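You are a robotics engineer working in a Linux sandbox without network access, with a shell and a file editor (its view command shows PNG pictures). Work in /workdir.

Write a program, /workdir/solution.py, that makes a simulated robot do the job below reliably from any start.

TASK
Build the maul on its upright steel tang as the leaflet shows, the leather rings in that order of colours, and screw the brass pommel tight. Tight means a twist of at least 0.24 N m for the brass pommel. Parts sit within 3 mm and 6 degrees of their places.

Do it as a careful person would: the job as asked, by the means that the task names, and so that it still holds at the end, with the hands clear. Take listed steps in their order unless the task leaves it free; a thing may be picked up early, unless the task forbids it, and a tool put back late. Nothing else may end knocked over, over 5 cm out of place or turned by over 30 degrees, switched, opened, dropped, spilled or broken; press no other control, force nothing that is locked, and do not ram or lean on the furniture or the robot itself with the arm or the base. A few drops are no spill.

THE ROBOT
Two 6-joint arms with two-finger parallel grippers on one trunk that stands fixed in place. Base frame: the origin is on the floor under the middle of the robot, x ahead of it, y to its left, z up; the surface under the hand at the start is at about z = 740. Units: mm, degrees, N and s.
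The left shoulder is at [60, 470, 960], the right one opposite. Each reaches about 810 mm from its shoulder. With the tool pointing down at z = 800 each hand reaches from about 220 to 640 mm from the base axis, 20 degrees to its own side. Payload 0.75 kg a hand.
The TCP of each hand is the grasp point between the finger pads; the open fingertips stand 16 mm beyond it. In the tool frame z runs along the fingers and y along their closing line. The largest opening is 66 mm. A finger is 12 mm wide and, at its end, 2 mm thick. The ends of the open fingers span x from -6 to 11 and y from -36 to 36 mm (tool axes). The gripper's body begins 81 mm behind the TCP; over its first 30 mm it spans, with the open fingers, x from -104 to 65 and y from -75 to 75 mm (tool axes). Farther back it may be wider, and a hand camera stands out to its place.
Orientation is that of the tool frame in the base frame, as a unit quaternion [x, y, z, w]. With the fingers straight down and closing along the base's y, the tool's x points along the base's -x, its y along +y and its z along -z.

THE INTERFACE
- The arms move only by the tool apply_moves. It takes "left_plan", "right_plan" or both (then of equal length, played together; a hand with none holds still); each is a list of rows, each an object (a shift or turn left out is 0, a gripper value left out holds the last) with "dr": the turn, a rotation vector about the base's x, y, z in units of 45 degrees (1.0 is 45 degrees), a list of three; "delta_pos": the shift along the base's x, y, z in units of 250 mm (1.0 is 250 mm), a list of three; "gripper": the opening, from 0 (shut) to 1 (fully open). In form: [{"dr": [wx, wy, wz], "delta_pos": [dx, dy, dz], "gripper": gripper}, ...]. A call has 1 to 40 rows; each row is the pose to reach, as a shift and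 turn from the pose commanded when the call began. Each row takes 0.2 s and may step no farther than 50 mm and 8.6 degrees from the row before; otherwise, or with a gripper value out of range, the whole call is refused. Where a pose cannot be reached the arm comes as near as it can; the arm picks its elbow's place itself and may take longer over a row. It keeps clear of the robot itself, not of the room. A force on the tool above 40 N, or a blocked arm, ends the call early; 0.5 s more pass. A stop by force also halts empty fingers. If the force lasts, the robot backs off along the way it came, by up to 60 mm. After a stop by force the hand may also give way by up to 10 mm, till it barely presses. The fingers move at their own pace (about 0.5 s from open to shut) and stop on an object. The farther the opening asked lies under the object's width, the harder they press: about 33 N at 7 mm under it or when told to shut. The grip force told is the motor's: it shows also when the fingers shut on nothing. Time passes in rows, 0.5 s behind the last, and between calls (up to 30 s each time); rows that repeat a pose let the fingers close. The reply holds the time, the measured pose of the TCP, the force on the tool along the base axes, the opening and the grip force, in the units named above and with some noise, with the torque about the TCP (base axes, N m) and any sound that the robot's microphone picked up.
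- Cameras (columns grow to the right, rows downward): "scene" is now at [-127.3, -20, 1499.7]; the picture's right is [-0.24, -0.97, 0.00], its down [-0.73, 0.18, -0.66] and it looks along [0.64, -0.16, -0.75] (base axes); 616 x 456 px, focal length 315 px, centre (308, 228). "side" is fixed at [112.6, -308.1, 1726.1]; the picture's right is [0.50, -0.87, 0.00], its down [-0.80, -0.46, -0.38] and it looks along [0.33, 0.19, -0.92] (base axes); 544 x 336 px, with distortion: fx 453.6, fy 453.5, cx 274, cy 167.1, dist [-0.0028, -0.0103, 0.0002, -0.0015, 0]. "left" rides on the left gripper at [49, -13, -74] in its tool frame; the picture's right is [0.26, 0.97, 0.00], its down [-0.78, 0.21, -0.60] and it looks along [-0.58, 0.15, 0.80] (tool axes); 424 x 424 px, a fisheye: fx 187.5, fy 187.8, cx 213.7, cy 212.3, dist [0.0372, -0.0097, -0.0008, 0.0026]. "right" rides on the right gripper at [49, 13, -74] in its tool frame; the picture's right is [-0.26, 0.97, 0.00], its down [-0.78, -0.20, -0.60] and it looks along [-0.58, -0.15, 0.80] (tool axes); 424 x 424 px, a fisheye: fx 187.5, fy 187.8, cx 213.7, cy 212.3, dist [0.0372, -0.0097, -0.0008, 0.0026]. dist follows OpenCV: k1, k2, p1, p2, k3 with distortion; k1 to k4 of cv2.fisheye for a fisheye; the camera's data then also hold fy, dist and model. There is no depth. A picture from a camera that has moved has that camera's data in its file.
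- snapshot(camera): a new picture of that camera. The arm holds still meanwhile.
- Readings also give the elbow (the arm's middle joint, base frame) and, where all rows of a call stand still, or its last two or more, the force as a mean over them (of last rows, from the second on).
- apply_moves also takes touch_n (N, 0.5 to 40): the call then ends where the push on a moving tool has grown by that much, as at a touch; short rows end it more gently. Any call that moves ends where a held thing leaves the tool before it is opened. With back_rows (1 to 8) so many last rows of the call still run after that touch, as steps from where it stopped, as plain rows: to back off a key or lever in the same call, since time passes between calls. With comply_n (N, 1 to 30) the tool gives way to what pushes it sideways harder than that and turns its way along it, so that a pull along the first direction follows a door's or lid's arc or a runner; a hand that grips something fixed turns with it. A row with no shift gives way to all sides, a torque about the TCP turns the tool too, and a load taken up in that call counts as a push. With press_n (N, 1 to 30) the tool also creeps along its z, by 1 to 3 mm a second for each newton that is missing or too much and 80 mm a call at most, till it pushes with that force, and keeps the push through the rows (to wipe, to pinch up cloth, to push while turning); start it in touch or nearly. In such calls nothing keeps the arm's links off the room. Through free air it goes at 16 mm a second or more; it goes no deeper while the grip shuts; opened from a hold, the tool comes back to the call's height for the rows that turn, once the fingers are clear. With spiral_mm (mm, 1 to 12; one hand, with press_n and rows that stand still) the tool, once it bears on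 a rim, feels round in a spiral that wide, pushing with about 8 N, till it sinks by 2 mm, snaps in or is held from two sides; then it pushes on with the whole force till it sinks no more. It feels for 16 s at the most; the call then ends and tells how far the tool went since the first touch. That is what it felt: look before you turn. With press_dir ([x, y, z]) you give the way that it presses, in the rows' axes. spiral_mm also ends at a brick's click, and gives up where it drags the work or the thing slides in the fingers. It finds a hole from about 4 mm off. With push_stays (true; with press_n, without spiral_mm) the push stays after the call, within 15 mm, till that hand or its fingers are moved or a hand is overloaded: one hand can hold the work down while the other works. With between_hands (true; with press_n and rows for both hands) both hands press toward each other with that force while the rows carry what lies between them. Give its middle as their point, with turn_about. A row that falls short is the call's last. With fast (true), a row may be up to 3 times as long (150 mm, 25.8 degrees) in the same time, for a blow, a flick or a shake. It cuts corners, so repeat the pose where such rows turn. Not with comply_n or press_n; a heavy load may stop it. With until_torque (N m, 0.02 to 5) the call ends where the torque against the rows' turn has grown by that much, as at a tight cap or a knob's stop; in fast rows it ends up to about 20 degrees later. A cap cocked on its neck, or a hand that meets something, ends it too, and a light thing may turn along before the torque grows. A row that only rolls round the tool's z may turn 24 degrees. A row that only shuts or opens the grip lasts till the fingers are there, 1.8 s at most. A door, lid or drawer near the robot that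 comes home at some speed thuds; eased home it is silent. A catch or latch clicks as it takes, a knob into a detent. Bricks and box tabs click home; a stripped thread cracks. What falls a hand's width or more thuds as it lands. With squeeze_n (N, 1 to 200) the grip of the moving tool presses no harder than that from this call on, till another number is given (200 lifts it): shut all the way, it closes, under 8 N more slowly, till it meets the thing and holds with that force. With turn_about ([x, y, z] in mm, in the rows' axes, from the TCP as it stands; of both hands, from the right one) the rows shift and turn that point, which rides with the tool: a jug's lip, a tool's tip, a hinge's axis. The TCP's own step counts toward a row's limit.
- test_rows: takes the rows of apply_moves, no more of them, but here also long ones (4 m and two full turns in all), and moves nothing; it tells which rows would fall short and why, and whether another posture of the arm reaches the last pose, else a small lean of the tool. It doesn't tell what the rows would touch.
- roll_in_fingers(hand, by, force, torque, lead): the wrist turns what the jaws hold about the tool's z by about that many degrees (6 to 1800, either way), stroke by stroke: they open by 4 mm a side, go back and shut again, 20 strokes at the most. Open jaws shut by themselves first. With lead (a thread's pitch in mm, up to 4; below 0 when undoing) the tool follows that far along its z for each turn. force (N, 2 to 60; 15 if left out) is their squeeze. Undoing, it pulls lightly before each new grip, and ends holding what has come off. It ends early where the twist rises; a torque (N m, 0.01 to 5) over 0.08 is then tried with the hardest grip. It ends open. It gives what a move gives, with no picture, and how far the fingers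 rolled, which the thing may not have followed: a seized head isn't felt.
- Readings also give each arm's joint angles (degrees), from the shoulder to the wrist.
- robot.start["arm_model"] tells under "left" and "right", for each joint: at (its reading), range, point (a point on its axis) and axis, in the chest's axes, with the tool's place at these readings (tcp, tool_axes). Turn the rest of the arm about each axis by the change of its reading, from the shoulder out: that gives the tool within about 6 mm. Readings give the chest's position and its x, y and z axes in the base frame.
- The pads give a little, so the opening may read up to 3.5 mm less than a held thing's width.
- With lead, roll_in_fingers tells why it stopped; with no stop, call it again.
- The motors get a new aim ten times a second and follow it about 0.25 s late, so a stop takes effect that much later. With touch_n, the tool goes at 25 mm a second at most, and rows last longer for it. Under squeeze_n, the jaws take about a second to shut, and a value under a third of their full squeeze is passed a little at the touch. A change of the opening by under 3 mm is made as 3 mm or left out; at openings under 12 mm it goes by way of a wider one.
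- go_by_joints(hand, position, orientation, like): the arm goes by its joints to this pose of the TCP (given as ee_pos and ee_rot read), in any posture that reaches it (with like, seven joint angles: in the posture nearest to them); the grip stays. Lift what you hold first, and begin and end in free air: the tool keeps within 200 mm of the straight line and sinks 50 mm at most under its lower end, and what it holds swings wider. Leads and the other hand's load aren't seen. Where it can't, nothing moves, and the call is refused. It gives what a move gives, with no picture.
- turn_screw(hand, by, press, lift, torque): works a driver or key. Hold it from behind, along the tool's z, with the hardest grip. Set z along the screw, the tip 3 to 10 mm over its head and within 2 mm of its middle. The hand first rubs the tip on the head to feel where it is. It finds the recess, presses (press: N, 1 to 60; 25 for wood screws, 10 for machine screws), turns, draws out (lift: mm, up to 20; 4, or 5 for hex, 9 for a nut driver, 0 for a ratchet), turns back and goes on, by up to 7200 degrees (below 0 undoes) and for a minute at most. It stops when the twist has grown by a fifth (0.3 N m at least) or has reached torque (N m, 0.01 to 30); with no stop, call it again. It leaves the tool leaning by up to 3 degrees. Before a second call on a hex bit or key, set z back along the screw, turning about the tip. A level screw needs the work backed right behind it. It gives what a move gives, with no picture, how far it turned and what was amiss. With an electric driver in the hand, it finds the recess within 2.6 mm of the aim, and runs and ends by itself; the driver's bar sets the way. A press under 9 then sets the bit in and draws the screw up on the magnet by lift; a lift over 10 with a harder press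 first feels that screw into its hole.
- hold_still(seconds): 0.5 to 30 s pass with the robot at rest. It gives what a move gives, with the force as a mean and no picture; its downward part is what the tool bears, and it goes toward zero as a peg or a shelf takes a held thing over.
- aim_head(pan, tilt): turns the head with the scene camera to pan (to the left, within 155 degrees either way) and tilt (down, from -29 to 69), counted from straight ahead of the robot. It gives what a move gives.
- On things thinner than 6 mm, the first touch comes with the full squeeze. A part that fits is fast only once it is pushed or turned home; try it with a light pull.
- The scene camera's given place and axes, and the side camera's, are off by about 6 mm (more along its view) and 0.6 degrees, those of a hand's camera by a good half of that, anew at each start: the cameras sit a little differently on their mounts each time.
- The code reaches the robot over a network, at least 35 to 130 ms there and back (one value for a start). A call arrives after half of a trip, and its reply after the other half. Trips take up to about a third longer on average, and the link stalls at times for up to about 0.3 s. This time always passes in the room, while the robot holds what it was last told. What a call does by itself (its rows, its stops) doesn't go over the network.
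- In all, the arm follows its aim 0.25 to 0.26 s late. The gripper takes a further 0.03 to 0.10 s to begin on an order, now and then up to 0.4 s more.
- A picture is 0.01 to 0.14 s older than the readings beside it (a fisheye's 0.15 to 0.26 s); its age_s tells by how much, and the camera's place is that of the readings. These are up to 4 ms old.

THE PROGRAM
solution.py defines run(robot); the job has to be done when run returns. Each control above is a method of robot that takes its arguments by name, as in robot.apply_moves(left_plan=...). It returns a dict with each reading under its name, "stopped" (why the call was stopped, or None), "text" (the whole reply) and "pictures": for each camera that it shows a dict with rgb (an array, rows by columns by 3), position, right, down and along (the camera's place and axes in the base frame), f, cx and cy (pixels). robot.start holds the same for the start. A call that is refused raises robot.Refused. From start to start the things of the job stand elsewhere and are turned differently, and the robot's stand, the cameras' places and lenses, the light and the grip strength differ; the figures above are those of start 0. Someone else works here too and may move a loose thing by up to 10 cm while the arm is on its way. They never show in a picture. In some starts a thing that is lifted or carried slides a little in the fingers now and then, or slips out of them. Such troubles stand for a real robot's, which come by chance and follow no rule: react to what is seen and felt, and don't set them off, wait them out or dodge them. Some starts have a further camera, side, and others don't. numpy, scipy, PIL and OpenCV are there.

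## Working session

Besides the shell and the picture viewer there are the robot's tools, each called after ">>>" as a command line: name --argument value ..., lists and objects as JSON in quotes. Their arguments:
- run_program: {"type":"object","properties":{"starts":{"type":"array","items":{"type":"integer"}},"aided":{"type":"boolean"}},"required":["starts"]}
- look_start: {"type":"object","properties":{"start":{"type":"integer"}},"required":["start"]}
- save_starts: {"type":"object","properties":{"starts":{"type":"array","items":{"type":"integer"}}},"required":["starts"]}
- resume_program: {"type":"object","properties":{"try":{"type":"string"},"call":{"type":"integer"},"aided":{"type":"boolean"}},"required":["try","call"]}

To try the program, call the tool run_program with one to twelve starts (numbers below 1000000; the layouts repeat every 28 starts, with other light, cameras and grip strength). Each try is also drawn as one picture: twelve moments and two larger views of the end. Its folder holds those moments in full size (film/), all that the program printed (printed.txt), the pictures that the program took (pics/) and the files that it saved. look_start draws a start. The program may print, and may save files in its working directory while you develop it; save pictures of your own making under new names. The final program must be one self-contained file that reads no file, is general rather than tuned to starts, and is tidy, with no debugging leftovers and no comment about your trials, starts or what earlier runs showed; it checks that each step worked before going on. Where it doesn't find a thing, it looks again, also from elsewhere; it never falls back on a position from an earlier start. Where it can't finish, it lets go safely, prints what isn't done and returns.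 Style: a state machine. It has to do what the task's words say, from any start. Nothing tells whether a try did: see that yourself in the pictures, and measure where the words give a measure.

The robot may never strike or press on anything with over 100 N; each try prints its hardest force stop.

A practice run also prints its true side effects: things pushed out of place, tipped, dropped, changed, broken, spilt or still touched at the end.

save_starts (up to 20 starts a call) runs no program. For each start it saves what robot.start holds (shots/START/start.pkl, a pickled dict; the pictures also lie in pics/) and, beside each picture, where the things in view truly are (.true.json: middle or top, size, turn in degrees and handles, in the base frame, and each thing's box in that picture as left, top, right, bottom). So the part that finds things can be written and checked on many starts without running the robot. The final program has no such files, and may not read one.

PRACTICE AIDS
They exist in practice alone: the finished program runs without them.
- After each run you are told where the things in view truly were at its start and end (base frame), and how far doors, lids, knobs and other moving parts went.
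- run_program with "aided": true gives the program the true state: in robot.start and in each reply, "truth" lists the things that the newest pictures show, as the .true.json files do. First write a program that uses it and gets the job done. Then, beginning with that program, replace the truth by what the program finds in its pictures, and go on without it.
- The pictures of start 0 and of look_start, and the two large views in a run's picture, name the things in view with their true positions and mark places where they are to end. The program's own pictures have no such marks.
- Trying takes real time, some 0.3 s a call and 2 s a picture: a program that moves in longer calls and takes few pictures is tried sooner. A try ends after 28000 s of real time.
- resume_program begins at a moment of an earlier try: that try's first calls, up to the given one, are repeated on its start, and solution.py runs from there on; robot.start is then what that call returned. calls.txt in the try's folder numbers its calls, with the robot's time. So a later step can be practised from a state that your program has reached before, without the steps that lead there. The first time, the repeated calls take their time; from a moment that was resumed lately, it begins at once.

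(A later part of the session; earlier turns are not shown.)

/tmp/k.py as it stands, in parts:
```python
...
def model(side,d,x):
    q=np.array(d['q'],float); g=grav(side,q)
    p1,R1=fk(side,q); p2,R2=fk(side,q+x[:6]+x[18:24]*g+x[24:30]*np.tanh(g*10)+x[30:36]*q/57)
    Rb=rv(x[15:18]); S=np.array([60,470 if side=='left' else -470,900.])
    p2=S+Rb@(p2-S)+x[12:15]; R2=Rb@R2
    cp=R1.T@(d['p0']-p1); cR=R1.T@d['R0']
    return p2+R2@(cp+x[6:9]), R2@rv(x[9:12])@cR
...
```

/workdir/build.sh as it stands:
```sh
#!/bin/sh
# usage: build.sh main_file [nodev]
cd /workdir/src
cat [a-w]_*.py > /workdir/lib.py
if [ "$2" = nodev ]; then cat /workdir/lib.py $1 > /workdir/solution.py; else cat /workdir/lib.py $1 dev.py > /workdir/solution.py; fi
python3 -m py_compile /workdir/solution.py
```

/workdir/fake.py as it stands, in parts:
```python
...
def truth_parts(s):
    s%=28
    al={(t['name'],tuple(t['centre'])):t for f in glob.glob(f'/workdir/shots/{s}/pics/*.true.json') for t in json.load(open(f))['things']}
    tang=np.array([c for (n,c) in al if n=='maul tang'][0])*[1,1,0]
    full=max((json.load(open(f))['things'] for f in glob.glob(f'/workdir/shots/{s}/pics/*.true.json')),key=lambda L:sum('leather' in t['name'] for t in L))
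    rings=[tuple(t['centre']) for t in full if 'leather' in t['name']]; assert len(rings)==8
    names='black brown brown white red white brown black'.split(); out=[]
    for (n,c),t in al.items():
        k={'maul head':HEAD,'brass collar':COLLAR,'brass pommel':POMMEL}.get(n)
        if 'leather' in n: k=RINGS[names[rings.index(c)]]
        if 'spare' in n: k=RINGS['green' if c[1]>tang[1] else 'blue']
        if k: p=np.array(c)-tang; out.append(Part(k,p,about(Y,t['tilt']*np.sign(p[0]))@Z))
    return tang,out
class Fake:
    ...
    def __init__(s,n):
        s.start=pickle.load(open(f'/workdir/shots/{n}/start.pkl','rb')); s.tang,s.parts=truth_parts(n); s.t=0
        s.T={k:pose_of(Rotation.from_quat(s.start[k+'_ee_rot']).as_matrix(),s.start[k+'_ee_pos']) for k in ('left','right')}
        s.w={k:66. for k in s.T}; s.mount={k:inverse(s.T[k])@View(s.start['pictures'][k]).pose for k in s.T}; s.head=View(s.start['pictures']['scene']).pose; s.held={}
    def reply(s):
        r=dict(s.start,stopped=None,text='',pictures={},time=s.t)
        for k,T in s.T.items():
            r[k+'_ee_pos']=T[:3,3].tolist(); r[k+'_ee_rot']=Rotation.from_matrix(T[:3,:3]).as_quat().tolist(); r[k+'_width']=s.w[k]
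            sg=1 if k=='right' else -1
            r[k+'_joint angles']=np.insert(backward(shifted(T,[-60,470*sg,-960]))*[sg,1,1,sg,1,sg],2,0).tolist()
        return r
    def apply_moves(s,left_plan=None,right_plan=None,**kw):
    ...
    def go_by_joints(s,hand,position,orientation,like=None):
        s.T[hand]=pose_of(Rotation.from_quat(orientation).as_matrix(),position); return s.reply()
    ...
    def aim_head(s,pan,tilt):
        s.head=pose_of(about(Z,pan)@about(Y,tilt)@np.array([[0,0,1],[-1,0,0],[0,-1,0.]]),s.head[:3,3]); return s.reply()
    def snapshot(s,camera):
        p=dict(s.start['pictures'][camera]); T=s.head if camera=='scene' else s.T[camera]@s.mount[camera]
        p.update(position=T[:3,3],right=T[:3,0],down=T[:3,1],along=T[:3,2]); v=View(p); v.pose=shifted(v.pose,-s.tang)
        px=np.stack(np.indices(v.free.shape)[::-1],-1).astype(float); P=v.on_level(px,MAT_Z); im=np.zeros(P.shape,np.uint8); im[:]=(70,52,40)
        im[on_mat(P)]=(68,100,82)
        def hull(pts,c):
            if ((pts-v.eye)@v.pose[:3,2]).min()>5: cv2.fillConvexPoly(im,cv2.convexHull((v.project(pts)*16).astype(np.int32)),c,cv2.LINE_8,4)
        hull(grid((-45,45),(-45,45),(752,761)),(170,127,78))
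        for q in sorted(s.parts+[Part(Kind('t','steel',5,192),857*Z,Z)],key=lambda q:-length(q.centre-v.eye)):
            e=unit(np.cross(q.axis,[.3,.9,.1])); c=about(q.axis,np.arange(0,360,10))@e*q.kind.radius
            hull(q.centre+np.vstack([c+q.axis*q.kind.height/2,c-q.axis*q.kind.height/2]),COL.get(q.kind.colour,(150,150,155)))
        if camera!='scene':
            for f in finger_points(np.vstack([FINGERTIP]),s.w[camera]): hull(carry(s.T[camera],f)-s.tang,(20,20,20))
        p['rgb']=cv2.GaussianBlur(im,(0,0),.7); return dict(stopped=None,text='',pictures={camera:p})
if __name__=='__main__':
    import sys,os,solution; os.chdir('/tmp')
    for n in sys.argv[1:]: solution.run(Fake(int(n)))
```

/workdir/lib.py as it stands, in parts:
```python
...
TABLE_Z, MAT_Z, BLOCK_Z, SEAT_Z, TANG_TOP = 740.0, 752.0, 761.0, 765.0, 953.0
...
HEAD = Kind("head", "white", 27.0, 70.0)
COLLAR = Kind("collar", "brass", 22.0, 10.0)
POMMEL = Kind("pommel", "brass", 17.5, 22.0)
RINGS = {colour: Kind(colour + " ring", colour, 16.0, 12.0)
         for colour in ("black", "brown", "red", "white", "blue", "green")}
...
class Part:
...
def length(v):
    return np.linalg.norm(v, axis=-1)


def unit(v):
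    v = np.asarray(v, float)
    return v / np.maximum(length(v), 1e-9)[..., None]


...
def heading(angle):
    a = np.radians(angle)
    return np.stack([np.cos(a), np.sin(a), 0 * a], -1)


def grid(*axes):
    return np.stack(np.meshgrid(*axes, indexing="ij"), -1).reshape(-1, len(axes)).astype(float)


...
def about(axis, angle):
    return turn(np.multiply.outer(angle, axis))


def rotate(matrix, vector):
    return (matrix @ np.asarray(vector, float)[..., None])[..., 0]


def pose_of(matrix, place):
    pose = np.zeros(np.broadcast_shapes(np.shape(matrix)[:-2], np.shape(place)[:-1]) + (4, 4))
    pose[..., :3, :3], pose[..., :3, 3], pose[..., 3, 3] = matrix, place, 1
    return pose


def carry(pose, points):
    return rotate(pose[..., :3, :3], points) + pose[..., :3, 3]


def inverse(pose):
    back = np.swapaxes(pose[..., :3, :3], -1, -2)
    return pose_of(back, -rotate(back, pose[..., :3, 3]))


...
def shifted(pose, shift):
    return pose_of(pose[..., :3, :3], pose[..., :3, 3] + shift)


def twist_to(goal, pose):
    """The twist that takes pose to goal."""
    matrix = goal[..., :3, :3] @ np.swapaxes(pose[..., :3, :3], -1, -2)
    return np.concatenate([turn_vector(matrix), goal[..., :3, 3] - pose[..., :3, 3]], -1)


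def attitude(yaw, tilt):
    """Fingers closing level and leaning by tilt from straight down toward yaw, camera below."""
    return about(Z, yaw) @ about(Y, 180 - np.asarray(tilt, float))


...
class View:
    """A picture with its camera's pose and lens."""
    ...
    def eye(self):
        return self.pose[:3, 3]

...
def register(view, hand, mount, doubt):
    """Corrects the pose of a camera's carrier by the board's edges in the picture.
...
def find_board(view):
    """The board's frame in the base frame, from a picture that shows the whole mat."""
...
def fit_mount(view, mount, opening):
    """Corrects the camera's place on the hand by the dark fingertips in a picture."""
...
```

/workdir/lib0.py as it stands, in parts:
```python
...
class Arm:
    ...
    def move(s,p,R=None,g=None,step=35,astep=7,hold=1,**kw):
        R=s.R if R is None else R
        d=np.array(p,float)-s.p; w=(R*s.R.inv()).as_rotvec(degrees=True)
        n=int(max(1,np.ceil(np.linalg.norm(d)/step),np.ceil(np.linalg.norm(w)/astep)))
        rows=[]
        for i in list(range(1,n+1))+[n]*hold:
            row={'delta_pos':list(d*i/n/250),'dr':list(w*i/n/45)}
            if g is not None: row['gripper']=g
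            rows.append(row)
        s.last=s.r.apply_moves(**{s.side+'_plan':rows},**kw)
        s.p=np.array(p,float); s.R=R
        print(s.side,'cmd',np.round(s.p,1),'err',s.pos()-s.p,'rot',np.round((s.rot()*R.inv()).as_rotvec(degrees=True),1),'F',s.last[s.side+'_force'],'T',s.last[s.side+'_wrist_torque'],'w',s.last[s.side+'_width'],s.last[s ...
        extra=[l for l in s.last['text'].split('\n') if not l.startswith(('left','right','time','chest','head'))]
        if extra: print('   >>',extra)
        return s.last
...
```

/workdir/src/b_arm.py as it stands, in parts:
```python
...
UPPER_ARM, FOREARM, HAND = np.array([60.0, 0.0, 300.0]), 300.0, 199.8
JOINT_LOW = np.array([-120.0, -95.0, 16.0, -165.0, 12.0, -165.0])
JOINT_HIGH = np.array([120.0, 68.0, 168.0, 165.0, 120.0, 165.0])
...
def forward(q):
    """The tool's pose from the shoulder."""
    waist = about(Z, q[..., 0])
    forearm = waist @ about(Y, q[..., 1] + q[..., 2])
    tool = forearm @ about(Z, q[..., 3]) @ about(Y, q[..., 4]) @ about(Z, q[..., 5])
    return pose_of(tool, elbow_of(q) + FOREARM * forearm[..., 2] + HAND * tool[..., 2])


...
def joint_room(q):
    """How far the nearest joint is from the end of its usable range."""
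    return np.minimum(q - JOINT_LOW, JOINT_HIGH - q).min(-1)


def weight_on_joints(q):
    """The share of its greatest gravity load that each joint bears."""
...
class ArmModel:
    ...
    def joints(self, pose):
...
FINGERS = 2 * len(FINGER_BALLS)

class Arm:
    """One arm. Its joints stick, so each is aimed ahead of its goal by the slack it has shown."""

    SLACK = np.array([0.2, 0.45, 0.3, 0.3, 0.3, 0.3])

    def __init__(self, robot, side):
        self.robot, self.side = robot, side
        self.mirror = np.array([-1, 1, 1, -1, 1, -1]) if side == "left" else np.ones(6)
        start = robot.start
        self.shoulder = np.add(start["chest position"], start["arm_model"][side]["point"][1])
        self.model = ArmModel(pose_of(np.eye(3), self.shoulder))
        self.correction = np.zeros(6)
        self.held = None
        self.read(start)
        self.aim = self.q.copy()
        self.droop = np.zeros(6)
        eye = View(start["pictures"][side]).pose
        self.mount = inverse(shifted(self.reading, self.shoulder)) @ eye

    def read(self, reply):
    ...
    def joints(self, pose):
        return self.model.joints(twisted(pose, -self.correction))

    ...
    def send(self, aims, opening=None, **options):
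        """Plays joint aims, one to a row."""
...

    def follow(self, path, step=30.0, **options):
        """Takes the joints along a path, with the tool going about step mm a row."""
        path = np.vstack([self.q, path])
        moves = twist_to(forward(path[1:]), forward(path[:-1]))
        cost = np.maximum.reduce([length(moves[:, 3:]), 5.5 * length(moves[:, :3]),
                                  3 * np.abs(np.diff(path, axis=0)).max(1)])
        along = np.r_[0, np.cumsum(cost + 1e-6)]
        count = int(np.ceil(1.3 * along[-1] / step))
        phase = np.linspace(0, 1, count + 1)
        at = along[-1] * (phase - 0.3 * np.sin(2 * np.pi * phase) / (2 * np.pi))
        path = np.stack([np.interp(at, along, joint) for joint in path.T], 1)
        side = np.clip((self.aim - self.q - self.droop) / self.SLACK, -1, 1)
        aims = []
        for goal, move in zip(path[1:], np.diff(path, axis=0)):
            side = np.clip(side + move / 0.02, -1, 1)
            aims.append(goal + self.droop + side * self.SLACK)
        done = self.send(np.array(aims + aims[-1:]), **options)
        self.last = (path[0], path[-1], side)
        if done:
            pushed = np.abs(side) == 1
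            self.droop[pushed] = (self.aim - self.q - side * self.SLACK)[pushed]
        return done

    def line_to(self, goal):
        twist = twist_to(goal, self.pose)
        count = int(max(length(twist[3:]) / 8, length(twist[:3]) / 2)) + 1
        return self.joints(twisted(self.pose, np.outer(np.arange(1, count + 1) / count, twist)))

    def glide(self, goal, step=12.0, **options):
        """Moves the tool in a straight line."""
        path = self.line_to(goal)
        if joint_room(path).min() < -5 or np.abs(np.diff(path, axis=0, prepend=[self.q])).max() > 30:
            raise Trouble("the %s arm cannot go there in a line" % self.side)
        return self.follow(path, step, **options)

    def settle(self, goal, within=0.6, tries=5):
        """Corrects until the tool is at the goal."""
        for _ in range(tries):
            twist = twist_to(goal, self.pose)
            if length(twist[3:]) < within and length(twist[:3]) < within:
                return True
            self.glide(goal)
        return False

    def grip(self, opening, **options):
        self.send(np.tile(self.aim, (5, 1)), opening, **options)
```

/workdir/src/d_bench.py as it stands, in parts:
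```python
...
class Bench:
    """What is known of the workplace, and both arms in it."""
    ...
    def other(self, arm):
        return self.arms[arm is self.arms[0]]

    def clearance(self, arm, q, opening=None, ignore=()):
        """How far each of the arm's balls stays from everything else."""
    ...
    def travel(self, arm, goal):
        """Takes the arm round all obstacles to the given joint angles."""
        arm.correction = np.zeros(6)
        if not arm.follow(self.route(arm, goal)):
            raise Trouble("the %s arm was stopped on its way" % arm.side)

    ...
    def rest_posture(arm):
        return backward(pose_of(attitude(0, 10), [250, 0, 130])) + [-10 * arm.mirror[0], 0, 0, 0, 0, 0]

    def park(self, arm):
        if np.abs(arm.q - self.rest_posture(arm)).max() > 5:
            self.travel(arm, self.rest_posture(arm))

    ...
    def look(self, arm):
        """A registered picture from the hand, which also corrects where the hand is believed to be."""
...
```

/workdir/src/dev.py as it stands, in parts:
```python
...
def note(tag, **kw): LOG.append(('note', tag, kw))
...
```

```bash
cd /workdir; python3 - <<'E'
p='src/b_arm.py'; s=open(p).read()
a=s.index('class Arm:'); 
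s=s[:a]+'''class Stiction:
    """How far ahead of its place each joint has to be aimed to move one way or the other."""

    DROOP = np.array([0, -1.1, -0.3, 0, -0.2, 0])
    SLACK = np.array([0.2, 0.3, 0.2, 0.13, 0.14, 0.13])
    SLACK_BY_LOAD = np.array([0, 0.6, 0.35, 0, 0.05, 0])

    def __init__(self):
        self.extra = np.zeros((6, 2))
        self.covariance = np.tile(np.diag([0.2, 0.06]) ** 2, (6, 1, 1))

    def band(self, q):
        """The middle and the half width of the lead within which the joints stick."""
        load = weight_on_joints(q)
        slack = self.SLACK + self.SLACK_BY_LOAD * np.abs(load) + self.extra[:, 1]
        return self.DROOP * load + self.extra[:, 0], np.maximum(slack, 0.03)

    def learn(self, q, lead, side, moved):
        """Takes in the lead at which joints that were pushed to one side have come to rest."""
        drift = np.outer(np.minimum(np.abs(moved).max() / 20 + 0.15, 1) * self.SLACK, [1.0, 0.25])
        self.covariance += drift[:, None] ** 2 * np.eye(2)
        middle, slack = self.band(q)
        surprise = lead - middle - side * slack
        for j in np.flatnonzero((np.abs(side) == 1) & ((moved * side > 0.04) | (surprise * side > 0))):
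            row = np.array([1, side[j]])
            gain = self.covariance[j] @ row / (row @ self.covariance[j] @ row + 0.04 ** 2)
            self.extra[j] += gain * surprise[j]
            self.covariance[j] -= np.outer(gain, row @ self.covariance[j])


'''+s[a:]
s=s.replace('''
    SLACK = np.array([0.2, 0.45, 0.3, 0.3, 0.3, 0.3])
''','').replace("        self.droop = np.zeros(6)\n","        self.stiction = Stiction()\n")
a=s.index('    def follow('); b=s.index('    def line_to(')
s=s[:a]+'''    def jump(self, q):
        """Goes by the joints, which also makes sure of the posture and of what the arm is aimed at."""
        pose = shifted(forward(q), self.shoulder)
        self.read(self.robot.go_by_joints(
            hand=self.side, position=pose[:3, 3].tolist(),
            orientation=Rotation.from_matrix(pose[:3, :3]).as_quat().tolist(),
            like=np.insert(q * self.mirror, 2, 0).tolist()))
        self.aim = q.copy()

    def follow(self, path, step=30.0, free=True, **options):
        """Takes the joints along a path, the tool going about step mm a row; free: it touches nothing."""
        path = np.vstack([self.q, path])
        moves = twist_to(forward(path[1:]), forward(path[:-1]))
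        cost = np.maximum.reduce([length(moves[:, 3:]), 5.5 * length(moves[:, :3]),
                                  3 * np.abs(np.diff(path, axis=0)).max(1)])
        along = np.r_[0, np.cumsum(cost + 1e-6)]
        phase = np.linspace(0, 1, int(np.ceil(1.3 * along[-1] / step)) + 1)
        at = along[-1] * (phase - 0.3 * np.sin(2 * np.pi * phase) / (2 * np.pi))
        path = np.stack([np.interp(at, along, joint) for joint in path.T], 1)
        middle, slack = self.stiction.band(path)
        side = np.clip((self.aim - self.q - middle[0]) / slack[0], -1, 1)
        aims = []
        for k, move in enumerate(np.diff(path, axis=0), 1):
            side = np.clip(side + move / 0.025, -1, 1)
            aims.append(path[k] + middle[k] + side * slack[k])
        done = self.send(np.array(aims + aims[-1:]), **options)
        self.last = (path[0], path[-1], side, free)
        if done and free:
            self.stiction.learn(self.q, self.aim - self.q, side, self.q - path[0])
        return done

'''+s[b:]
s=s.replace('''    def settle(self, goal, within=0.6, tries=5):
        """Corrects until the tool is at the goal."""
        for _ in range(tries):
            twist = twist_to(goal, self.pose)
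            if length(twist[3:]) < within and length(twist[:3]) < within:''','''    def settle(self, goal, level=0.6, height=1.5, tries=6):
        """Corrects until the tool is that near the goal, sideways and in height."""
        for _ in range(tries):
            twist = twist_to(goal, self.pose)
            if length(twist[3:5]) < level and abs(twist[5]) < height and length(twist[:3]) < 1:''')
s=s.replace("JOINT_LOW = np.array([-120.0, -95.0, 16.0,","JOINT_LOW = np.array([-120.0, -95.0, 24.0,")
open(p,'w').write(s)
E
cat > src/x2.py <<'E'
def setup(robot):
    b=Bench(robot)
    for arm in b.arms:
        arm.mount_known=False
        up=shifted(arm.pose,(max(1080-arm.pose[2,3],5))*Z)
        arm.glide(up,30,free=False)
        arm.follow(np.linspace(arm.q,b.rest_posture(arm),20),free=False)
        arm.jump(b.rest_posture(arm))
    robot.aim_head(pan=0,tilt=45)
    view=b.snapshot('scene')
    b.board=find_board(view)
    for arm in b.arms: arm.model.shoulder=inverse(b.board)@arm.model.shoulder
    tw,info=register(view,inverse(b.board)@view.pose,np.eye(4),np.diag([1.,1,1,400,400,400]))
    note('scene',pose=view.pose,board=b.board)
    for arm in b.arms:
        s=-arm.mirror[0]
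        views=[]; raw=[]
        for x,y,z,yaw,tilt in ((-160,200,1030,-20,5),(-120,120,1060,-50,15),(-100,260,980,-60,10),(-200,260,920,0,10),(-200,120,930,-35,40),(-120,80,1020,-30,50)):
            T=pose_of(attitude(yaw*s,tilt),[x,y*s,z]); q=arm.joints(T)
            while q[2]<35:
                T=shifted(T,10*unit((arm.model.shoulder[:3,3]-T[:3,3])*[1,1,0])); q=arm.joints(T)
            if joint_room(q)<0: continue
            b.travel(arm,q)
            v=b.look(arm); views.append((arm.q.copy(),v))
            if len(views)==3:
                v=View(robot.start['pictures'][arm.side]); v.rgb=np.median([w.rgb for _,w in views],0).astype(np.float32)
                old=arm.mount; arm.mount=fit_mount(v,arm.mount,arm.opening); arm.mount_known=True
                arm.model.sightings=[(q,T@old@inverse(arm.mount),W) for q,T,W in arm.model.sightings]
        b.park(arm)
    return b
def true_parts(robot):
    robot.snapshot(camera='scene'); tr=robot.truth
    tang=np.array([t['centre'] for t in tr if t['name']=='maul tang'][0])*[1,1,0]; robot.tang=tang
    names='black brown brown white red white brown black'.split(); out=[]
    for t in tr:
        n=t['name']; k={'maul head':HEAD,'brass collar':COLLAR,'brass pommel':POMMEL}.get(n)
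        if 'leather' in n: k=RINGS[names.pop(0)]
        if 'spare' in n: k=RINGS['green' if t['centre'][1]>tang[1] else 'blue']
        if k: p=np.array(t['centre'])-tang; out.append(Part(k,p,about(Y,t['tilt']*np.sign(p[0]))@Z))
    return out
def tell(robot,name,near):
    L=[t for t in robot.truth if name in t['name']]
    if not L: return None
    t=min(L,key=lambda t:length(np.array(t['centre'])-robot.tang-near)); return np.array(t['centre'])-robot.tang,t['tilt'],t['yaw']
def grasp_geo(kind):
    return (np.array([3,0,2.]),17.) if kind is HEAD else (np.array([3.5,0,12]),8.5-kind.height/2)
def hand_at(kind,centre,yaw,tilt):
    G,dz=grasp_geo(kind); R=attitude(yaw,tilt); return pose_of(R,centre+dz*Z-rotate(R,G))
def plan(b,arm,part,insert=True):
    k=part.kind; C=grid(range(-180,180,6),range(10,60,5) if k is not HEAD else (50,55,60))
    T=hand_at(k,part.centre,C[:,0],C[:,1]); q=np.stack([arm.joints(shifted(T,h*Z)) for h in (0,20,45)],1)
    room=joint_room(q).min(1); op=min(66,2*k.radius+14)
    cl=b.clearance(arm,q,op,ignore=[part]); clf=b.clearance(arm,q[:,1:],op,ignore=[part])
    ok=(room>0)&(cl[...,FINGERS:].min((1,2))>10)&(cl[...,[1,2,3,4,6,7,8,9]].min((1,2))>1)
    ins=np.zeros(len(C)); 
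    if insert:
        z0=SEAT_Z+sum(p.kind.height for p in b.stack)+k.height/2
        qi=np.stack([arm.joints(hand_at(k,z*Z,C[:,0],C[:,1])) for z in np.linspace(z0,TANG_TOP+10+k.height/2,4)],1); ri=joint_room(qi).min(1)
        ri=np.minimum(ri,4*b.clearance(arm,qi,op,ignore=b.stack)[...,FINGERS:].min((1,2))+20)
        best={t:max(np.flatnonzero(C[:,1]==t),key=lambda i:ri[i]) for t in set(C[:,1])}
        ins=np.array([ri[best[t]] for t in C[:,1]]); ok&=ins>0
    if not ok.any(): return None
    i=np.argmax(np.where(ok,np.minimum(room,20)+np.minimum(ins,20)-0.2*abs(C[:,1]-35),-99))
    return C[i,0],C[i,1],(C[best[C[i,1]],0] if insert else None)
def pick(b,arm,part,yaw,tilt):
    k=part.kind; T=hand_at(k,part.centre,yaw,tilt)
    arm.grip(min(66,2*k.radius+14)); b.travel(arm,arm.joints(shifted(T,45*Z)))
    b.look(arm); note('pre',kind=k.name,centre=part.centre)
    arm.glide(shifted(T,14*Z)); arm.settle(shifted(T,10*Z),1,4); b.look(arm)
    arm.glide(T,6); ok=arm.settle(T,1,.8,4); e=twist_to(arm.pose,T)[3:]
    arm.grip(0); b.loose.remove(part)
    arm.held=Part(k,carry(inverse(arm.pose),part.centre),arm.pose[:3,:3].T@Z)
    w=arm.opening; arm.glide(shifted(T,45*Z)); b.look(arm)
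    print(k.name,arm.side,'y,t',yaw,tilt,'err',e,'w',w,arm.opening,arm.reply[arm.side+'_finger_force'],'exp',carry(arm.pose,arm.held.centre),'true',tell(b.robot,k.name.split()[-1],part.centre+45*Z))
def hold_at(arm,centre,yaw,tilt):
    R=attitude(yaw,tilt); return pose_of(R,centre-R@arm.held.centre)
def watch(b,arm):
    d=-arm.model.shoulder[:3,3]; az=np.degrees(np.arctan2(d[1],d[0]))
    for dist in range(190,330,10):
        R=attitude(az,30); T=pose_of(R,TANG_TOP*Z-dist*heading(az)+.5*dist*Z-R@arm.mount[:3,3]); q=arm.joints(T)
        if joint_room(q)>3: return b.travel(arm,q)
def put(b,arm,yaw,tilt,off):
    k=arm.held.kind; o=b.other(arm); at=lambda z,off=0: hold_at(arm,(z+k.height/2)*Z+off*heading(yaw),yaw,tilt); nm=k.name.split()[-1]
    zz=lambda: carry(arm.pose,arm.held.centre)-k.height/2*Z
    b.travel(arm,arm.joints(at(TANG_TOP+22)))
    arm.settle(at(TANG_TOP+12),1.5,4); b.look(arm); watch(b,o); arm.settle(at(TANG_TOP+8,off),.5,3); b.look(arm); b.look(o); note('hover',kind=k.name)
    print(' hover',zz(),tell(b.robot,nm,960*Z))
    arm.settle(at(TANG_TOP+4,off),.5,1.5)
    for dz in (-4,-12,-22):
        arm.glide(at(TANG_TOP+dz,off),3,free=False); print(' ',dz,zz(),arm.force,end='')
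    print()
    b.look(arm); b.look(o)
    if k is POMMEL: return
    if zz()[2]>TANG_TOP-12:
        print(' blocked',tell(b.robot,nm,960*Z))
        r=b.robot.apply_moves(**{arm.side+'_plan':[{}]*3},press_n=5,spiral_mm=6,press_dir=[0,0,-1]); arm.read(r); print(' spiral',zz()); arm.aim=arm.q.copy()
    top=SEAT_Z+sum(p.kind.height for p in b.stack)
    arm.glide(at(top+15),10,free=False); print(' ',zz(),arm.force,end='')
    arm.glide(at(top+1),4,free=False); print(' ',zz(),arm.force,end='')
    arm.glide(at(top-4),4,free=False); print(' ',zz(),arm.force)
    arm.grip(min(66,2*k.radius+16)); arm.held=None
    b.stack.append(Part(k,(top+k.height/2)*Z,Z))
    arm.glide(shifted(arm.pose,-(k.radius+30)*heading(yaw)+20*Z),free=False); b.look(arm); print(' ->',tell(b.robot,nm,top*Z))
    b.park(o)
def relay(b,part,builder):
    arm=b.other(builder); b.park(builder); y,t,_=plan(b,arm,part,False); pick(b,arm,part,y,t); k=part.kind
    C=grid(range(-160,60,20),range(-200,201,20),range(-180,180,15)); P=np.c_[C[:,:2],np.full(len(C),MAT_Z+k.height/2)]
    free=np.min([length(P[:,:2]-p.centre[:2])-p.kind.radius for p in b.loose]+[abs(P[:,:2]).max(1)-60],0)
    T=hold_at.__call__(arm,P,C[:,2],t) if 0 else pose_of(attitude(C[:,2],t),P-rotate(attitude(C[:,2],t),arm.held.centre))
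    q=arm.joints(T); ok=(free>k.radius+22)&(joint_room(q)>5)&(joint_room(arm.joints(shifted(T,45*Z)))>5)
    I=np.flatnonzero(ok); I=I[b.clearance(arm,q[I])[:,FINGERS:-7].min(1)>12]
    i=I[np.argmin(abs(length(P[I,:2]-builder.model.shoulder[:2,3])-560))]; T=T[i]
    b.travel(arm,arm.joints(shifted(T,45*Z))); b.look(arm); arm.glide(shifted(T,8*Z)); arm.settle(shifted(T,5*Z),2,2); arm.glide(shifted(T,-1*Z),3,free=False)
    part.centre=carry(arm.pose,arm.held.centre); part.centre[2]=P[i,2]
    arm.grip(min(66,2*k.radius+14)); arm.held=None; arm.glide(shifted(T,45*Z)); b.loose.append(part); b.look(arm)
    print(' relay',part.centre,tell(b.robot,k.name.split()[-1],part.centre)); part.centre=tell(b.robot,k.name.split()[-1],part.centre)[0]; b.park(arm)
def run(robot):
    b=setup(robot); b.loose=true_parts(robot)
    arm=min(b.arms,key=lambda a:length(a.model.shoulder[:2,3]))
    order=sorted([p for p in b.loose if p.kind.colour not in('blue','green')],key=lambda p:(p.kind is not HEAD)+(p.kind is not HEAD and p.kind is not COLLAR)+(p.kind is POMMEL))
    for part,off in zip(order,(0,0,0,1,-1,2,-2,3,-3,0,0)):
        if plan(b,arm,part) is None: relay(b,part,arm)
        y,t,y2=plan(b,arm,part); pick(b,arm,part,y,t); put(b,arm,y2,t,off)
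E
./build.sh x2.py; python3 - <<'E'
import re
s=open('/workdir/fake.py').read()
s=s.replace("return dict(stopped=None,text='',pictures={camera:p})","""tr=[dict(name='maul tang',centre=s.tang+853*Z)]+[dict(name={'head':'maul head','collar':'brass collar','pommel':'brass pommel'}.get(q.kind.name,'spare ring' if q.kind.colour in('blue','green') else 'leather ring'),centre=q.centre+s.tang,tilt=0,yaw=0) for q in s.parts]
        return dict(stopped=None,text='',pictures={camera:p},truth=tr)""")
s=s.replace("    import sys,os,solution; os.chdir('/tmp')","    import sys,os,solution; os.chdir('/tmp'); S=solution.Stiction; S.DROOP=S.SLACK_BY_LOAD=0*S.DROOP; S.SLACK=0*S.SLACK+.03")
open('/workdir/fake.py','w').write(s)
E
time python3 fake.py 2 | cut -c1-200 | tail -40
```

```text
 hover [  0.3   1.2 960.5] (array([  0.3,   1.9, 966.6]), 0, 0)
  -4 [  0.3   1.1 948.8] [-0.7 -0.1 -1.1]  -12 [  0.7   0.6 940.8] [-0.7 -0.1 -1.1]  -22 [  0.3   1.  930.8] [-0.7 -0.1 -1.1]
  [  0.1  -0.2 871.8] [-0.7 -0.1 -1.1]  [ -0.3   0.2 857.8] [-0.7 -0.1 -1.1]  [  0.1  -0.2 852.8] [-0.7 -0.1 -1.1]
 -> (array([  0.1,   0.7, 858.9]), 0, 0)
brown ring left y,t -132.0 35.0 err [-0.4 -0.2 -0.3] w 30.5 30.5 0.1 exp [-115.4  286.4  803.7] true (array([-114.9,  286.5,  803.8]), 0, 0)
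 relay [-99.9  -0.  758. ] (array([-100.2,   -1.2,  758. ]), 0, 0)
brown ring right y,t -6.0 35.0 err [0.  0.3 0.1] w 30.5 30.5 0.0 exp [-100.    -1.5  803.5] true (array([-100.1,   -1.4,  803.5]), 0, 0)
 hover [ -0.5  -0.7 961.3] (array([ -0.2,   0.4, 967.1]), 0, 0)
  -4 [ -0.6  -0.8 948.7] [-0.7 -0.1 -1.1]  -12 [ -0.6  -0.8 940.7] [-0.7 -0.1 -1.1]  -22 [ -0.6  -0.8 930.7] [-0.7 -0.1 -1.1]
  [ -0.4   0.4 883.7] [-0.7 -0.1 -1.1]  [  0.   -0.1 869.7] [-0.7 -0.1 -1.1]  [ -0.1   0.1 864.7] [-0.7 -0.1 -1.1]
 -> (array([  0.1,   1.3, 870.3]), 0, 0)
white ring right y,t -66.0 35.0 err [0.1 0.4 0.1] w 30.5 30.5 0.0 exp [ -40.  -224.5  803.5] true (array([ -39.9, -224.5,  803.5]), 0, 0)
 hover [  1.7   1.1 961.3] (array([  1.5,   2.1, 967.9]), 0, 0)
  -4 [  1.6   1.  948.7] [-0.7 -0.1 -1.1]  -12 [  1.9   0.5 940.7] [-0.7 -0.1 -1.1]  -22 [  1.6   0.9 930.7] [-0.7 -0.1 -1.1]
  [  0.   -0.2 895.7] [-0.7 -0.1 -1.1]  [ -0.2   0.  881.7] [-0.7 -0.1 -1.1]  [  0.1  -0.3 876.7] [-0.7 -0.1 -1.1]
 -> (array([ -0.1,   0.5, 883.1]), 0, 0)
red ring right y,t -6.0 35.0 err [-0.2  0.5  0.1] w 30.5 30.5 0.0 exp [-151.8   35.2  803.8] true (array([-151.6,   35.6,  803.5]), 0, 0)
 hover [ -1.3  -1.5 961.3] (array([ -1.3,   0.4, 966.9]), 0, 0)
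  -4 [ -1.5  -1.3 948.6] [-0.7 -0.1 -1.1]  -12 [ -1.2  -1.7 940.6] [-0.7 -0.1 -1.1]  -22 [ -1.6  -1.3 930.6] [-0.7 -0.1 -1.1]
  [ -0.3   0.2 907.6] [-0.7 -0.1 -1.1]  [  0.1  -0.3 893.6] [-0.7 -0.1 -1.1]  [ -0.3   0.2 888.6] [-0.7 -0.1 -1.1]
 -> (array([ -0.3,   2.1, 894.2]), 0, 0)
white ring right y,t 42.0 35.0 err [-0.2  0.3  0.1] w 30.5 30.5 0.0 exp [-170.5  160.6  803.4] true (array([-170.5,  160.7,  803.5]), 0, 0)
 hover [  2.8   1.1 961. ] (array([  3.2,   1.7, 967.5]), 0, 0)
  -4 [  2.8   1.2 948.8] [-0.7 -0.1 -1.1]  -12 [  2.4   1.7 940.8] [-0.7 -0.1 -1.1]  -22 [  2.8   1.2 930.8] [-0.7 -0.1 -1.1]
  [ -0.2   0.2 920.4] [-0.7 -0.1 -1.1]  [  0.2  -0.4 905.8] [-0.7 -0.1 -1.1]  [ -0.2   0.2 900.8] [-0.7 -0.1 -1.1]
 -> (array([  0.1,   0.7, 907.2]), 0, 0)
brown ring right y,t -78.0 35.0 err [0.1 0.4 0.1] w 30.5 30.5 0.0 exp [-182.  -177.4  803.5] true (array([-182. , -177.3,  803.5]), 0, 0)
 hover [ -2.3  -1.8 961.5] (array([ -2.6,  -1.2, 967.8]), 0, 0)
  -4 [ -2.3  -2.  948.7] [-0.7 -0.1 -1.1]  -12 [ -2.6  -1.7 940.7] [-0.7 -0.1 -1.1]  -22 [ -2.3  -2.  930.7] [-0.7 -0.1 -1.1]
  [ -0.1   0.2 932. ] [-0.7 -0.1 -1.1]  [  0.   -0.2 917.7] [-0.7 -0.1 -1.1]  [ -0.1   0.  912.7] [-0.7 -0.1 -1.1]
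 -> (array([ -0.4,   0.6, 918.9]), 0, 0)
black ring right y,t 72.0 35.0 err [ 0.4 -0.   0.2] w 30.5 30.5 0.0 exp [-27.2 -77.8 803.5] true (array([-27.3, -77.7, 803.5]), 0, 0)
 hover [ -0.   -0.  960.7] (array([ -0.6,   0.5, 967. ]), 0, 0)
  -4 [  0.1  -0.1 948.8] [-0.7 -0.1 -1.1]  -12 [ -0.1   0.  940.8] [-0.7 -0.1 -1.1]  -22 [  0.1  -0.1 930.8] [-0.7 -0.1 -1.1]
  [ -0.1   0.1 944.8] [-0.7 -0.1 -1.1]  [  0.   -0.1 929.8] [-0.7 -0.1 -1.1]  [ -0.    0.  924.8] [-0.7 -0.1 -1.1]
 -> (array([ -0.6,   0.5, 931.1]), 0, 0)
pommel right y,t 36.0 35.0 err [-0.1  0.  -0.1] w 33.5 33.5 0.0 exp [  98.9 -167.4  809.4] true (array([  99.5, -167.1,  809. ]), 0, 0)
 hover [ -0.3   0.2 960.5] (array([ -0.2,   0.4, 972. ]), 0, 0)
  -4 [ -0.2   0.2 948.7] [-0.7 -0.1 -1.1]  -12 [  0.2  -0.3 940.7] [-0.7 -0.1 -1.1]  -22 [ -0.2   0.2 930.7] [-0.7 -0.1 -1.1]
calls 408 cpu 12
real	0m12.906s
user	0m12.861s
sys	0m0.185s
```

>>> run_program --starts '[2]' --aided true

```text
start 2: the program ran to its end; ended at 61 s after 35 calls; force stops 0; side effects: none; picture: runs/009_start2/film.png
truly, at the start (base frame, mm): maul head middle [678.0, 181.0, 787.0], turned -68.0 degrees; brass collar middle [663.0, -135.0, 757.0], turned 95.0 degrees; leather grip ring middle [541.0, 192.0, 758.0], turned -90.0 degrees; leather grip ring middle [413.0, -363.0, 758.0], turned 157.0 degrees; leather grip ring middle [450.0, 208.0, 758.0], turned -34.0 degrees; leather grip ring middle [526.0, -302.0, 758.0], turned 75.0 degrees; leather grip ring middle [414.0, -42.0, 758.0], turned -25.0 degrees; leather grip ring middle [395.0, 83.0, 758.0], turned 72.0 degrees; leather grip ring middle [384.0, -255.0, 758.0], turned 61.0 degrees; leather grip ring middle [539.0, -156.0, 758.0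], turned 107.0 degrees; brass pommel middle [665.0, -245.0, 763.0], turned -1.0 degrees; spare grip ring middle [541.0, 52.0, 758.0], turned -90.0 degrees; maul tang middle [566.0, -78.0, 853.0], turned -90.0 degrees; maul board middle [531.0, -78.0, 750.0], turned -90.0 degrees
truly, at the end (base frame, mm): maul head middle [678.0, 181.0, 787.0], turned -68.0 degrees; brass collar middle [663.0, -135.0, 757.0], turned 95.0 degrees; leather grip ring middle [541.0, 192.0, 758.0], turned -90.0 degrees; leather grip ring middle [413.0, -363.0, 758.0], turned 157.0 degrees; leather grip ring middle [450.0, 208.0, 758.0], turned -34.0 degrees; leather grip ring middle [526.0, -302.0, 758.0], turned 75.0 degrees; leather grip ring middle [414.0, -42.0, 758.0], turned -25.0 degrees; leather grip ring middle [395.0, 83.0, 758.0], turned 72.0 degrees; leather grip ring middle [384.0, -255.0, 758.0], turned 61.0 degrees; leather grip ring middle [539.0, -156.0, 758.0], turned 107.0 degrees; brass pommel middle [665.0, -245.0, 763.0], turned -1.0 degrees
Traceback (most recent call last):
  File "solution.py", line 893, in run
    try: _run(p)
         ~~~~^^^
  File "solution.py", line 856, in run
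    b=setup(robot); b.loose=true_parts(robot)
                            ~~~~~~~~~~^^^^^^^
  File "solution.py", line 771, in true_parts
    tang=np.array([t['centre'] for t in tr if t['name']=='maul tang'][0])*[1,1,0]; robot.tang=tang
                  ~~~~~~~~~~~~~~~~~~~~~~~~~~~~~~~~~~~~~~~~~~~~~~~~~~~^^^
IndexError: list index out of range

calls 35 cpu 1
```

```bash
cd /workdir; python3 - <<'E'
p='src/x2.py'; s=open(p).read()
s=s.replace("tang=np.array([t['centre'] for t in tr if t['name']=='maul tang'][0])*[1,1,0]","tang=(np.mean([t['centre'] for t in tr if 'spare' in t['name']],0)+25*X)*[1,1,0]")
open(p,'w').write(s)
E
./build.sh x2.py
```

```text
(no output)
```

>>> run_program --starts '[2]' --aided true

```text
start 2: the program ran to its end; ended at 60 s after 35 calls; force stops 0; side effects: none; picture: runs/010_start2/film.png
truly, at the start (base frame, mm): maul head middle [678.0, 181.0, 787.0], turned -68.0 degrees; brass collar middle [663.0, -135.0, 757.0], turned 95.0 degrees; leather grip ring middle [541.0, 192.0, 758.0], turned -90.0 degrees; leather grip ring middle [413.0, -363.0, 758.0], turned 157.0 degrees; leather grip ring middle [450.0, 208.0, 758.0], turned -34.0 degrees; leather grip ring middle [526.0, -302.0, 758.0], turned 75.0 degrees; leather grip ring middle [414.0, -42.0, 758.0], turned -25.0 degrees; leather grip ring middle [395.0, 83.0, 758.0], turned 72.0 degrees; leather grip ring middle [384.0, -255.0, 758.0], turned 61.0 degrees; leather grip ring middle [539.0, -156.0, 758.0], turned 107.0 degrees; brass pommel middle [665.0, -245.0, 763.0], turned -1.0 degrees; spare grip ring middle [541.0, 52.0, 758.0], turned -90.0 degrees; maul tang middle [566.0, -78.0, 853.0], turned -90.0 degrees; maul board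 middle [531.0, -78.0, 750.0], turned -90.0 degrees
truly, at the end (base frame, mm): maul head middle [678.0, 181.0, 787.0], turned -68.0 degrees; brass collar middle [663.0, -135.0, 757.0], turned 95.0 degrees; leather grip ring middle [541.0, 192.0, 758.0], turned -90.0 degrees; leather grip ring middle [413.0, -363.0, 758.0], turned 157.0 degrees; leather grip ring middle [450.0, 208.0, 758.0], turned -34.0 degrees; leather grip ring middle [526.0, -302.0, 758.0], turned 75.0 degrees; leather grip ring middle [414.0, -42.0, 758.0], turned -25.0 degrees; leather grip ring middle [395.0, 83.0, 758.0], turned 72.0 degrees; leather grip ring middle [384.0, -255.0, 758.0], turned 61.0 degrees; leather grip ring middle [539.0, -156.0, 758.0], turned 107.0 degrees; brass pommel middle [665.0, -245.0, 763.0], turned -1.0 degrees
  return _methods._mean(a, axis=axis, dtype=dtype,
  ret = ret.dtype.type(ret / rcount)
Traceback (most recent call last):
  File "solution.py", line 893, in run
    try: _run(p)
         ~~~~^^^
  File "solution.py", line 860, in run
    if plan(b,arm,part) is None: relay(b,part,arm)
                                 ~~~~~^^^^^^^^^^^^
  File "solution.py", line 844, in relay
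    arm=b.other(builder); b.park(builder); y,t,_=plan(b,arm,part,False); pick(b,arm,part,y,t); k=part.kind
                                           ^^^^^
TypeError: cannot unpack non-iterable NoneType object

calls 35 cpu 1
```

```bash
cd /workdir; python3 - <<'E'
p='src/x2.py'; s=open(p).read()
a=s.index("    robot.snapshot(camera='scene'); tr=robot.truth"); b=s.index("    names='black")
s=s[:a]+"""    robot.snapshot(camera='scene'); tr=[t for t in robot.truth if 'spare' not in t['name']]
    tang=np.array([t['centre'] for t in robot.start['truth'] if t['name']=='maul tang'][0])*[1,1,0]; robot.tang=tang
    tr+=[dict(name='spare',centre=tang+[-25,y,758],tilt=0) for y in (130,-130)]
"""+s[b:]
open(p,'w').write(s)
import pickle
st,L=pickle.load(open('runs/010_start2/log.pkl','rb'))
print([t['name'] for t in st['truth']]); print([t['name'] for t in L[-1][2]['truth']])
E
./build.sh x2.py
```

```text
['maul head', 'brass collar', 'leather grip ring', 'leather grip ring', 'leather grip ring', 'leather grip ring', 'leather grip ring', 'leather grip ring', 'leather grip ring', 'leather grip ring', 'brass pommel', 'spare grip ring', 'maul tang', 'maul board']
['maul head', 'brass collar', 'leather grip ring', 'leather grip ring', 'leather grip ring', 'leather grip ring', 'leather grip ring', 'leather grip ring', 'leather grip ring', 'leather grip ring', 'brass pommel']
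```

>>> run_program --starts '[2]' --aided true

```text
start 2: the program ran to its end; ended at 848 s after 518 calls; force stops 0; side effects: maul pommel is still touched; picture: runs/011_start2/film.png
truly, at the start (base frame, mm): maul head middle [678.0, 181.0, 787.0], turned -68.0 degrees; brass collar middle [663.0, -135.0, 757.0], turned 95.0 degrees; leather grip ring middle [541.0, 192.0, 758.0], turned -90.0 degrees; leather grip ring middle [413.0, -363.0, 758.0], turned 157.0 degrees; leather grip ring middle [450.0, 208.0, 758.0], turned -34.0 degrees; leather grip ring middle [526.0, -302.0, 758.0], turned 75.0 degrees; leather grip ring middle [414.0, -42.0, 758.0], turned -25.0 degrees; leather grip ring middle [395.0, 83.0, 758.0], turned 72.0 degrees; leather grip ring middle [384.0, -255.0, 758.0], turned 61.0 degrees; leather grip ring middle [539.0, -156.0, 758.0], turned 107.0 degrees; brass pommel middle [665.0, -245.0, 763.0], turned -1.0 degrees; spare grip ring middle [541.0, 52.0, 758.0], turned -90.0 degrees; maul tang middle [566.0, -78.0, 853.0], turned -90.0 degrees; maul board middle [531.0, -78.0, 750.0], turned -90.0 degrees
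truly, at the end (base frame, mm): maul head middle [567.0, -77.0, 800.0], turned -98.0 degrees; brass collar middle [568.0, -76.0, 840.0], turned 114.0 degrees; leather grip ring middle [569.0, -76.0, 850.0], turned -28.0 degrees; leather grip ring middle [569.0, -75.0, 862.0], turned -63.0 degrees; leather grip ring middle [570.0, -75.0, 874.0], turned 74.0 degrees; leather grip ring middle [570.0, -75.0, 886.0], turned 171.0 degrees; leather grip ring middle [570.0, -75.0, 898.0], turned -6.0 degrees; leather grip ring middle [619.0, -40.0, 764.0], turned -148.0 degrees; leather grip ring middle [571.0, -75.0, 910.0], turned 174.0 degrees; leather grip ring middle [571.0, -75.0, 922.0], turned 71.0 degrees; brass pommel middle [572.0, -74.0, 959.0], turned 4.0 degrees; maul tang middle [569.0, -76.0, 853.0], turned -90.0 degrees; maul board middle [531.0, -78.0, 750.0], turned -90.0 degrees; spare grip ring middle [541.0, 52.0, 758.0], turned -90.0 degrees; spare grip ring middle [541.0, -208.0, 758.0], turned -90.0 degrees; maul leaflet middle [854.0, -110.0, 873.0], turned -103.0 degrees
86.]), 0, 171.0)
red ring right y,t -6.0 35.0 err [-0.   0.4  0.3] w 28.8 28.8 33.1 exp [-151.8   36.3  802.2] true (array([-151.,   35.,  803.]), 1, -26.0)
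 hover [ -1.3  -1.  961.9] (array([ -1.,   0., 969.]), 0, 15.0)
  -4 [ -0.8  -2.1 946.7] [-3.4 -0.8  1. ]  -12 [ -0.1  -0.4 940.5] [ 1.6 -0.2  3.9]  -22 [ -0.6  -1.2 930.5] [ 9.6  6.7 -0.4]
  [  0.3  -0.  908.3] [-0.8  0.7  2.4]  [  1.4   0.7 894.4] [0.7 0.3 2.7]  [  1.6   1.1 891.1] [-0.2  0.5  6. ]
 -> (array([  0.,   0., 898.]), 0, 15.0)
white ring right y,t 72.0 35.0 err [-0.6 -0.7 -0.7] w 30.8 30.8 33.0 exp [-170.2  161.2  802.4] true (array([-170.,  162.,  803.]), 1, 72.0)
 hover [  3.    1.7 959.6] (array([  3.,   3., 967.]), 1, 36.0)
  -4 [  2.3   2.4 951.8] [8.6 6.3 2.8]  -12 [  4.4   3.9 952. ] [ 2.6  2.4 10.3]  -22 [  6.7   4.7 952.2] [-3.4 -2.1 12.6]
 blocked (array([  7.,   5., 960.]), 3, 36.0)
   >> call 406 apply_moves None ['the right tool went since the first touch: [-1.8, -0.5, -0.2]']
 spiral [  4.3   4.  952.4]
  [  5.7   4.8 950.7] [ 2.4  0.7 18.1]  [  7.6   4.2 934.2] [ 3.4  0.6 17.4]  [  7.1   3.8 933.8] [-3.2 -3.4 16.2]
 -> (array([  0.,   1., 898.]), 0, -4.0)
brown ring right y,t -84.0 35.0 err [-0.4  0.7 -0.6] w 30.4 30.4 33.2 exp [-183.  -178.6  805.8] true (array([-182., -178.,  806.]), 0, 61.0)
   >> call 434 apply_moves None ['heard: thud']
 hover [ -3.1  -1.4 959.1] (array([ -2.,   1., 967.]), 17, -169.0)
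  -4 [ -2.   -1.7 947.2] [-1.1  0.   1.1]  -12 [ -2.6  -0.9 941.6] [9.5 6.9 0.4]  -22 [  0.6   0.4 939.1] [3.8 2.4 8.2]
  [ -0.4  -0.1 939.1] [-8.  -6.7  4.5]  [  4.4   3.5 939.2] [-2.5 -3.8 11.8]  [  5.4   4.6 939. ] [-1.  -0.6 14.8]
 -> (array([ -1.,   0., 910.]), 0, 174.0)
black ring right y,t 72.0 35.0 err [-0.1 -0.8 -0.5] w 30.0 30.0 32.8 exp [-23.7 -77.5 802.9] true (array([-24., -77., 804.]), 0, 105.0)
 hover [  1.2   1.1 965.5] (array([  1.,   2., 973.]), 0, 69.0)
  -4 [  0.1   0.5 947.5] [2.3 2.  2.6]  -12 [ -0.1   0.2 940. ] [2.2 1.9 1.9]  -22 [ -1.9  -0.4 928.4] [-4.8 -4.3 -0.7]
  [ -0.2   0.2 948.1] [-0.1  0.2 -2.4]  [ -0.4  -0.5 932.8] [1.1 0.6 3. ]  [ -1.3  -0.7 924.6] [-4.7 -4.2  0.6]
 -> (array([  0.,   0., 922.]), 0, 70.0)
pommel right y,t 30.0 35.0 err [-0.4  0.   0.6] w 34.4 34.4 32.8 exp [  96.3 -167.   806.4] true (array([  98., -167.,  807.]), 0, -2.0)
 hover [  0.4  -0.3 959.6] (array([  2.,   0., 971.]), 0, 4.0)
  -4 [ -0.5   0.8 949.8] [0.3 0.1 1.2]  -12 [  2.2   2.  947.2] [1.3 2.2 5.8]  -22 [  5.    4.  947.4] [ 4.4  3.2 10.9]
calls 518 cpu 10
```

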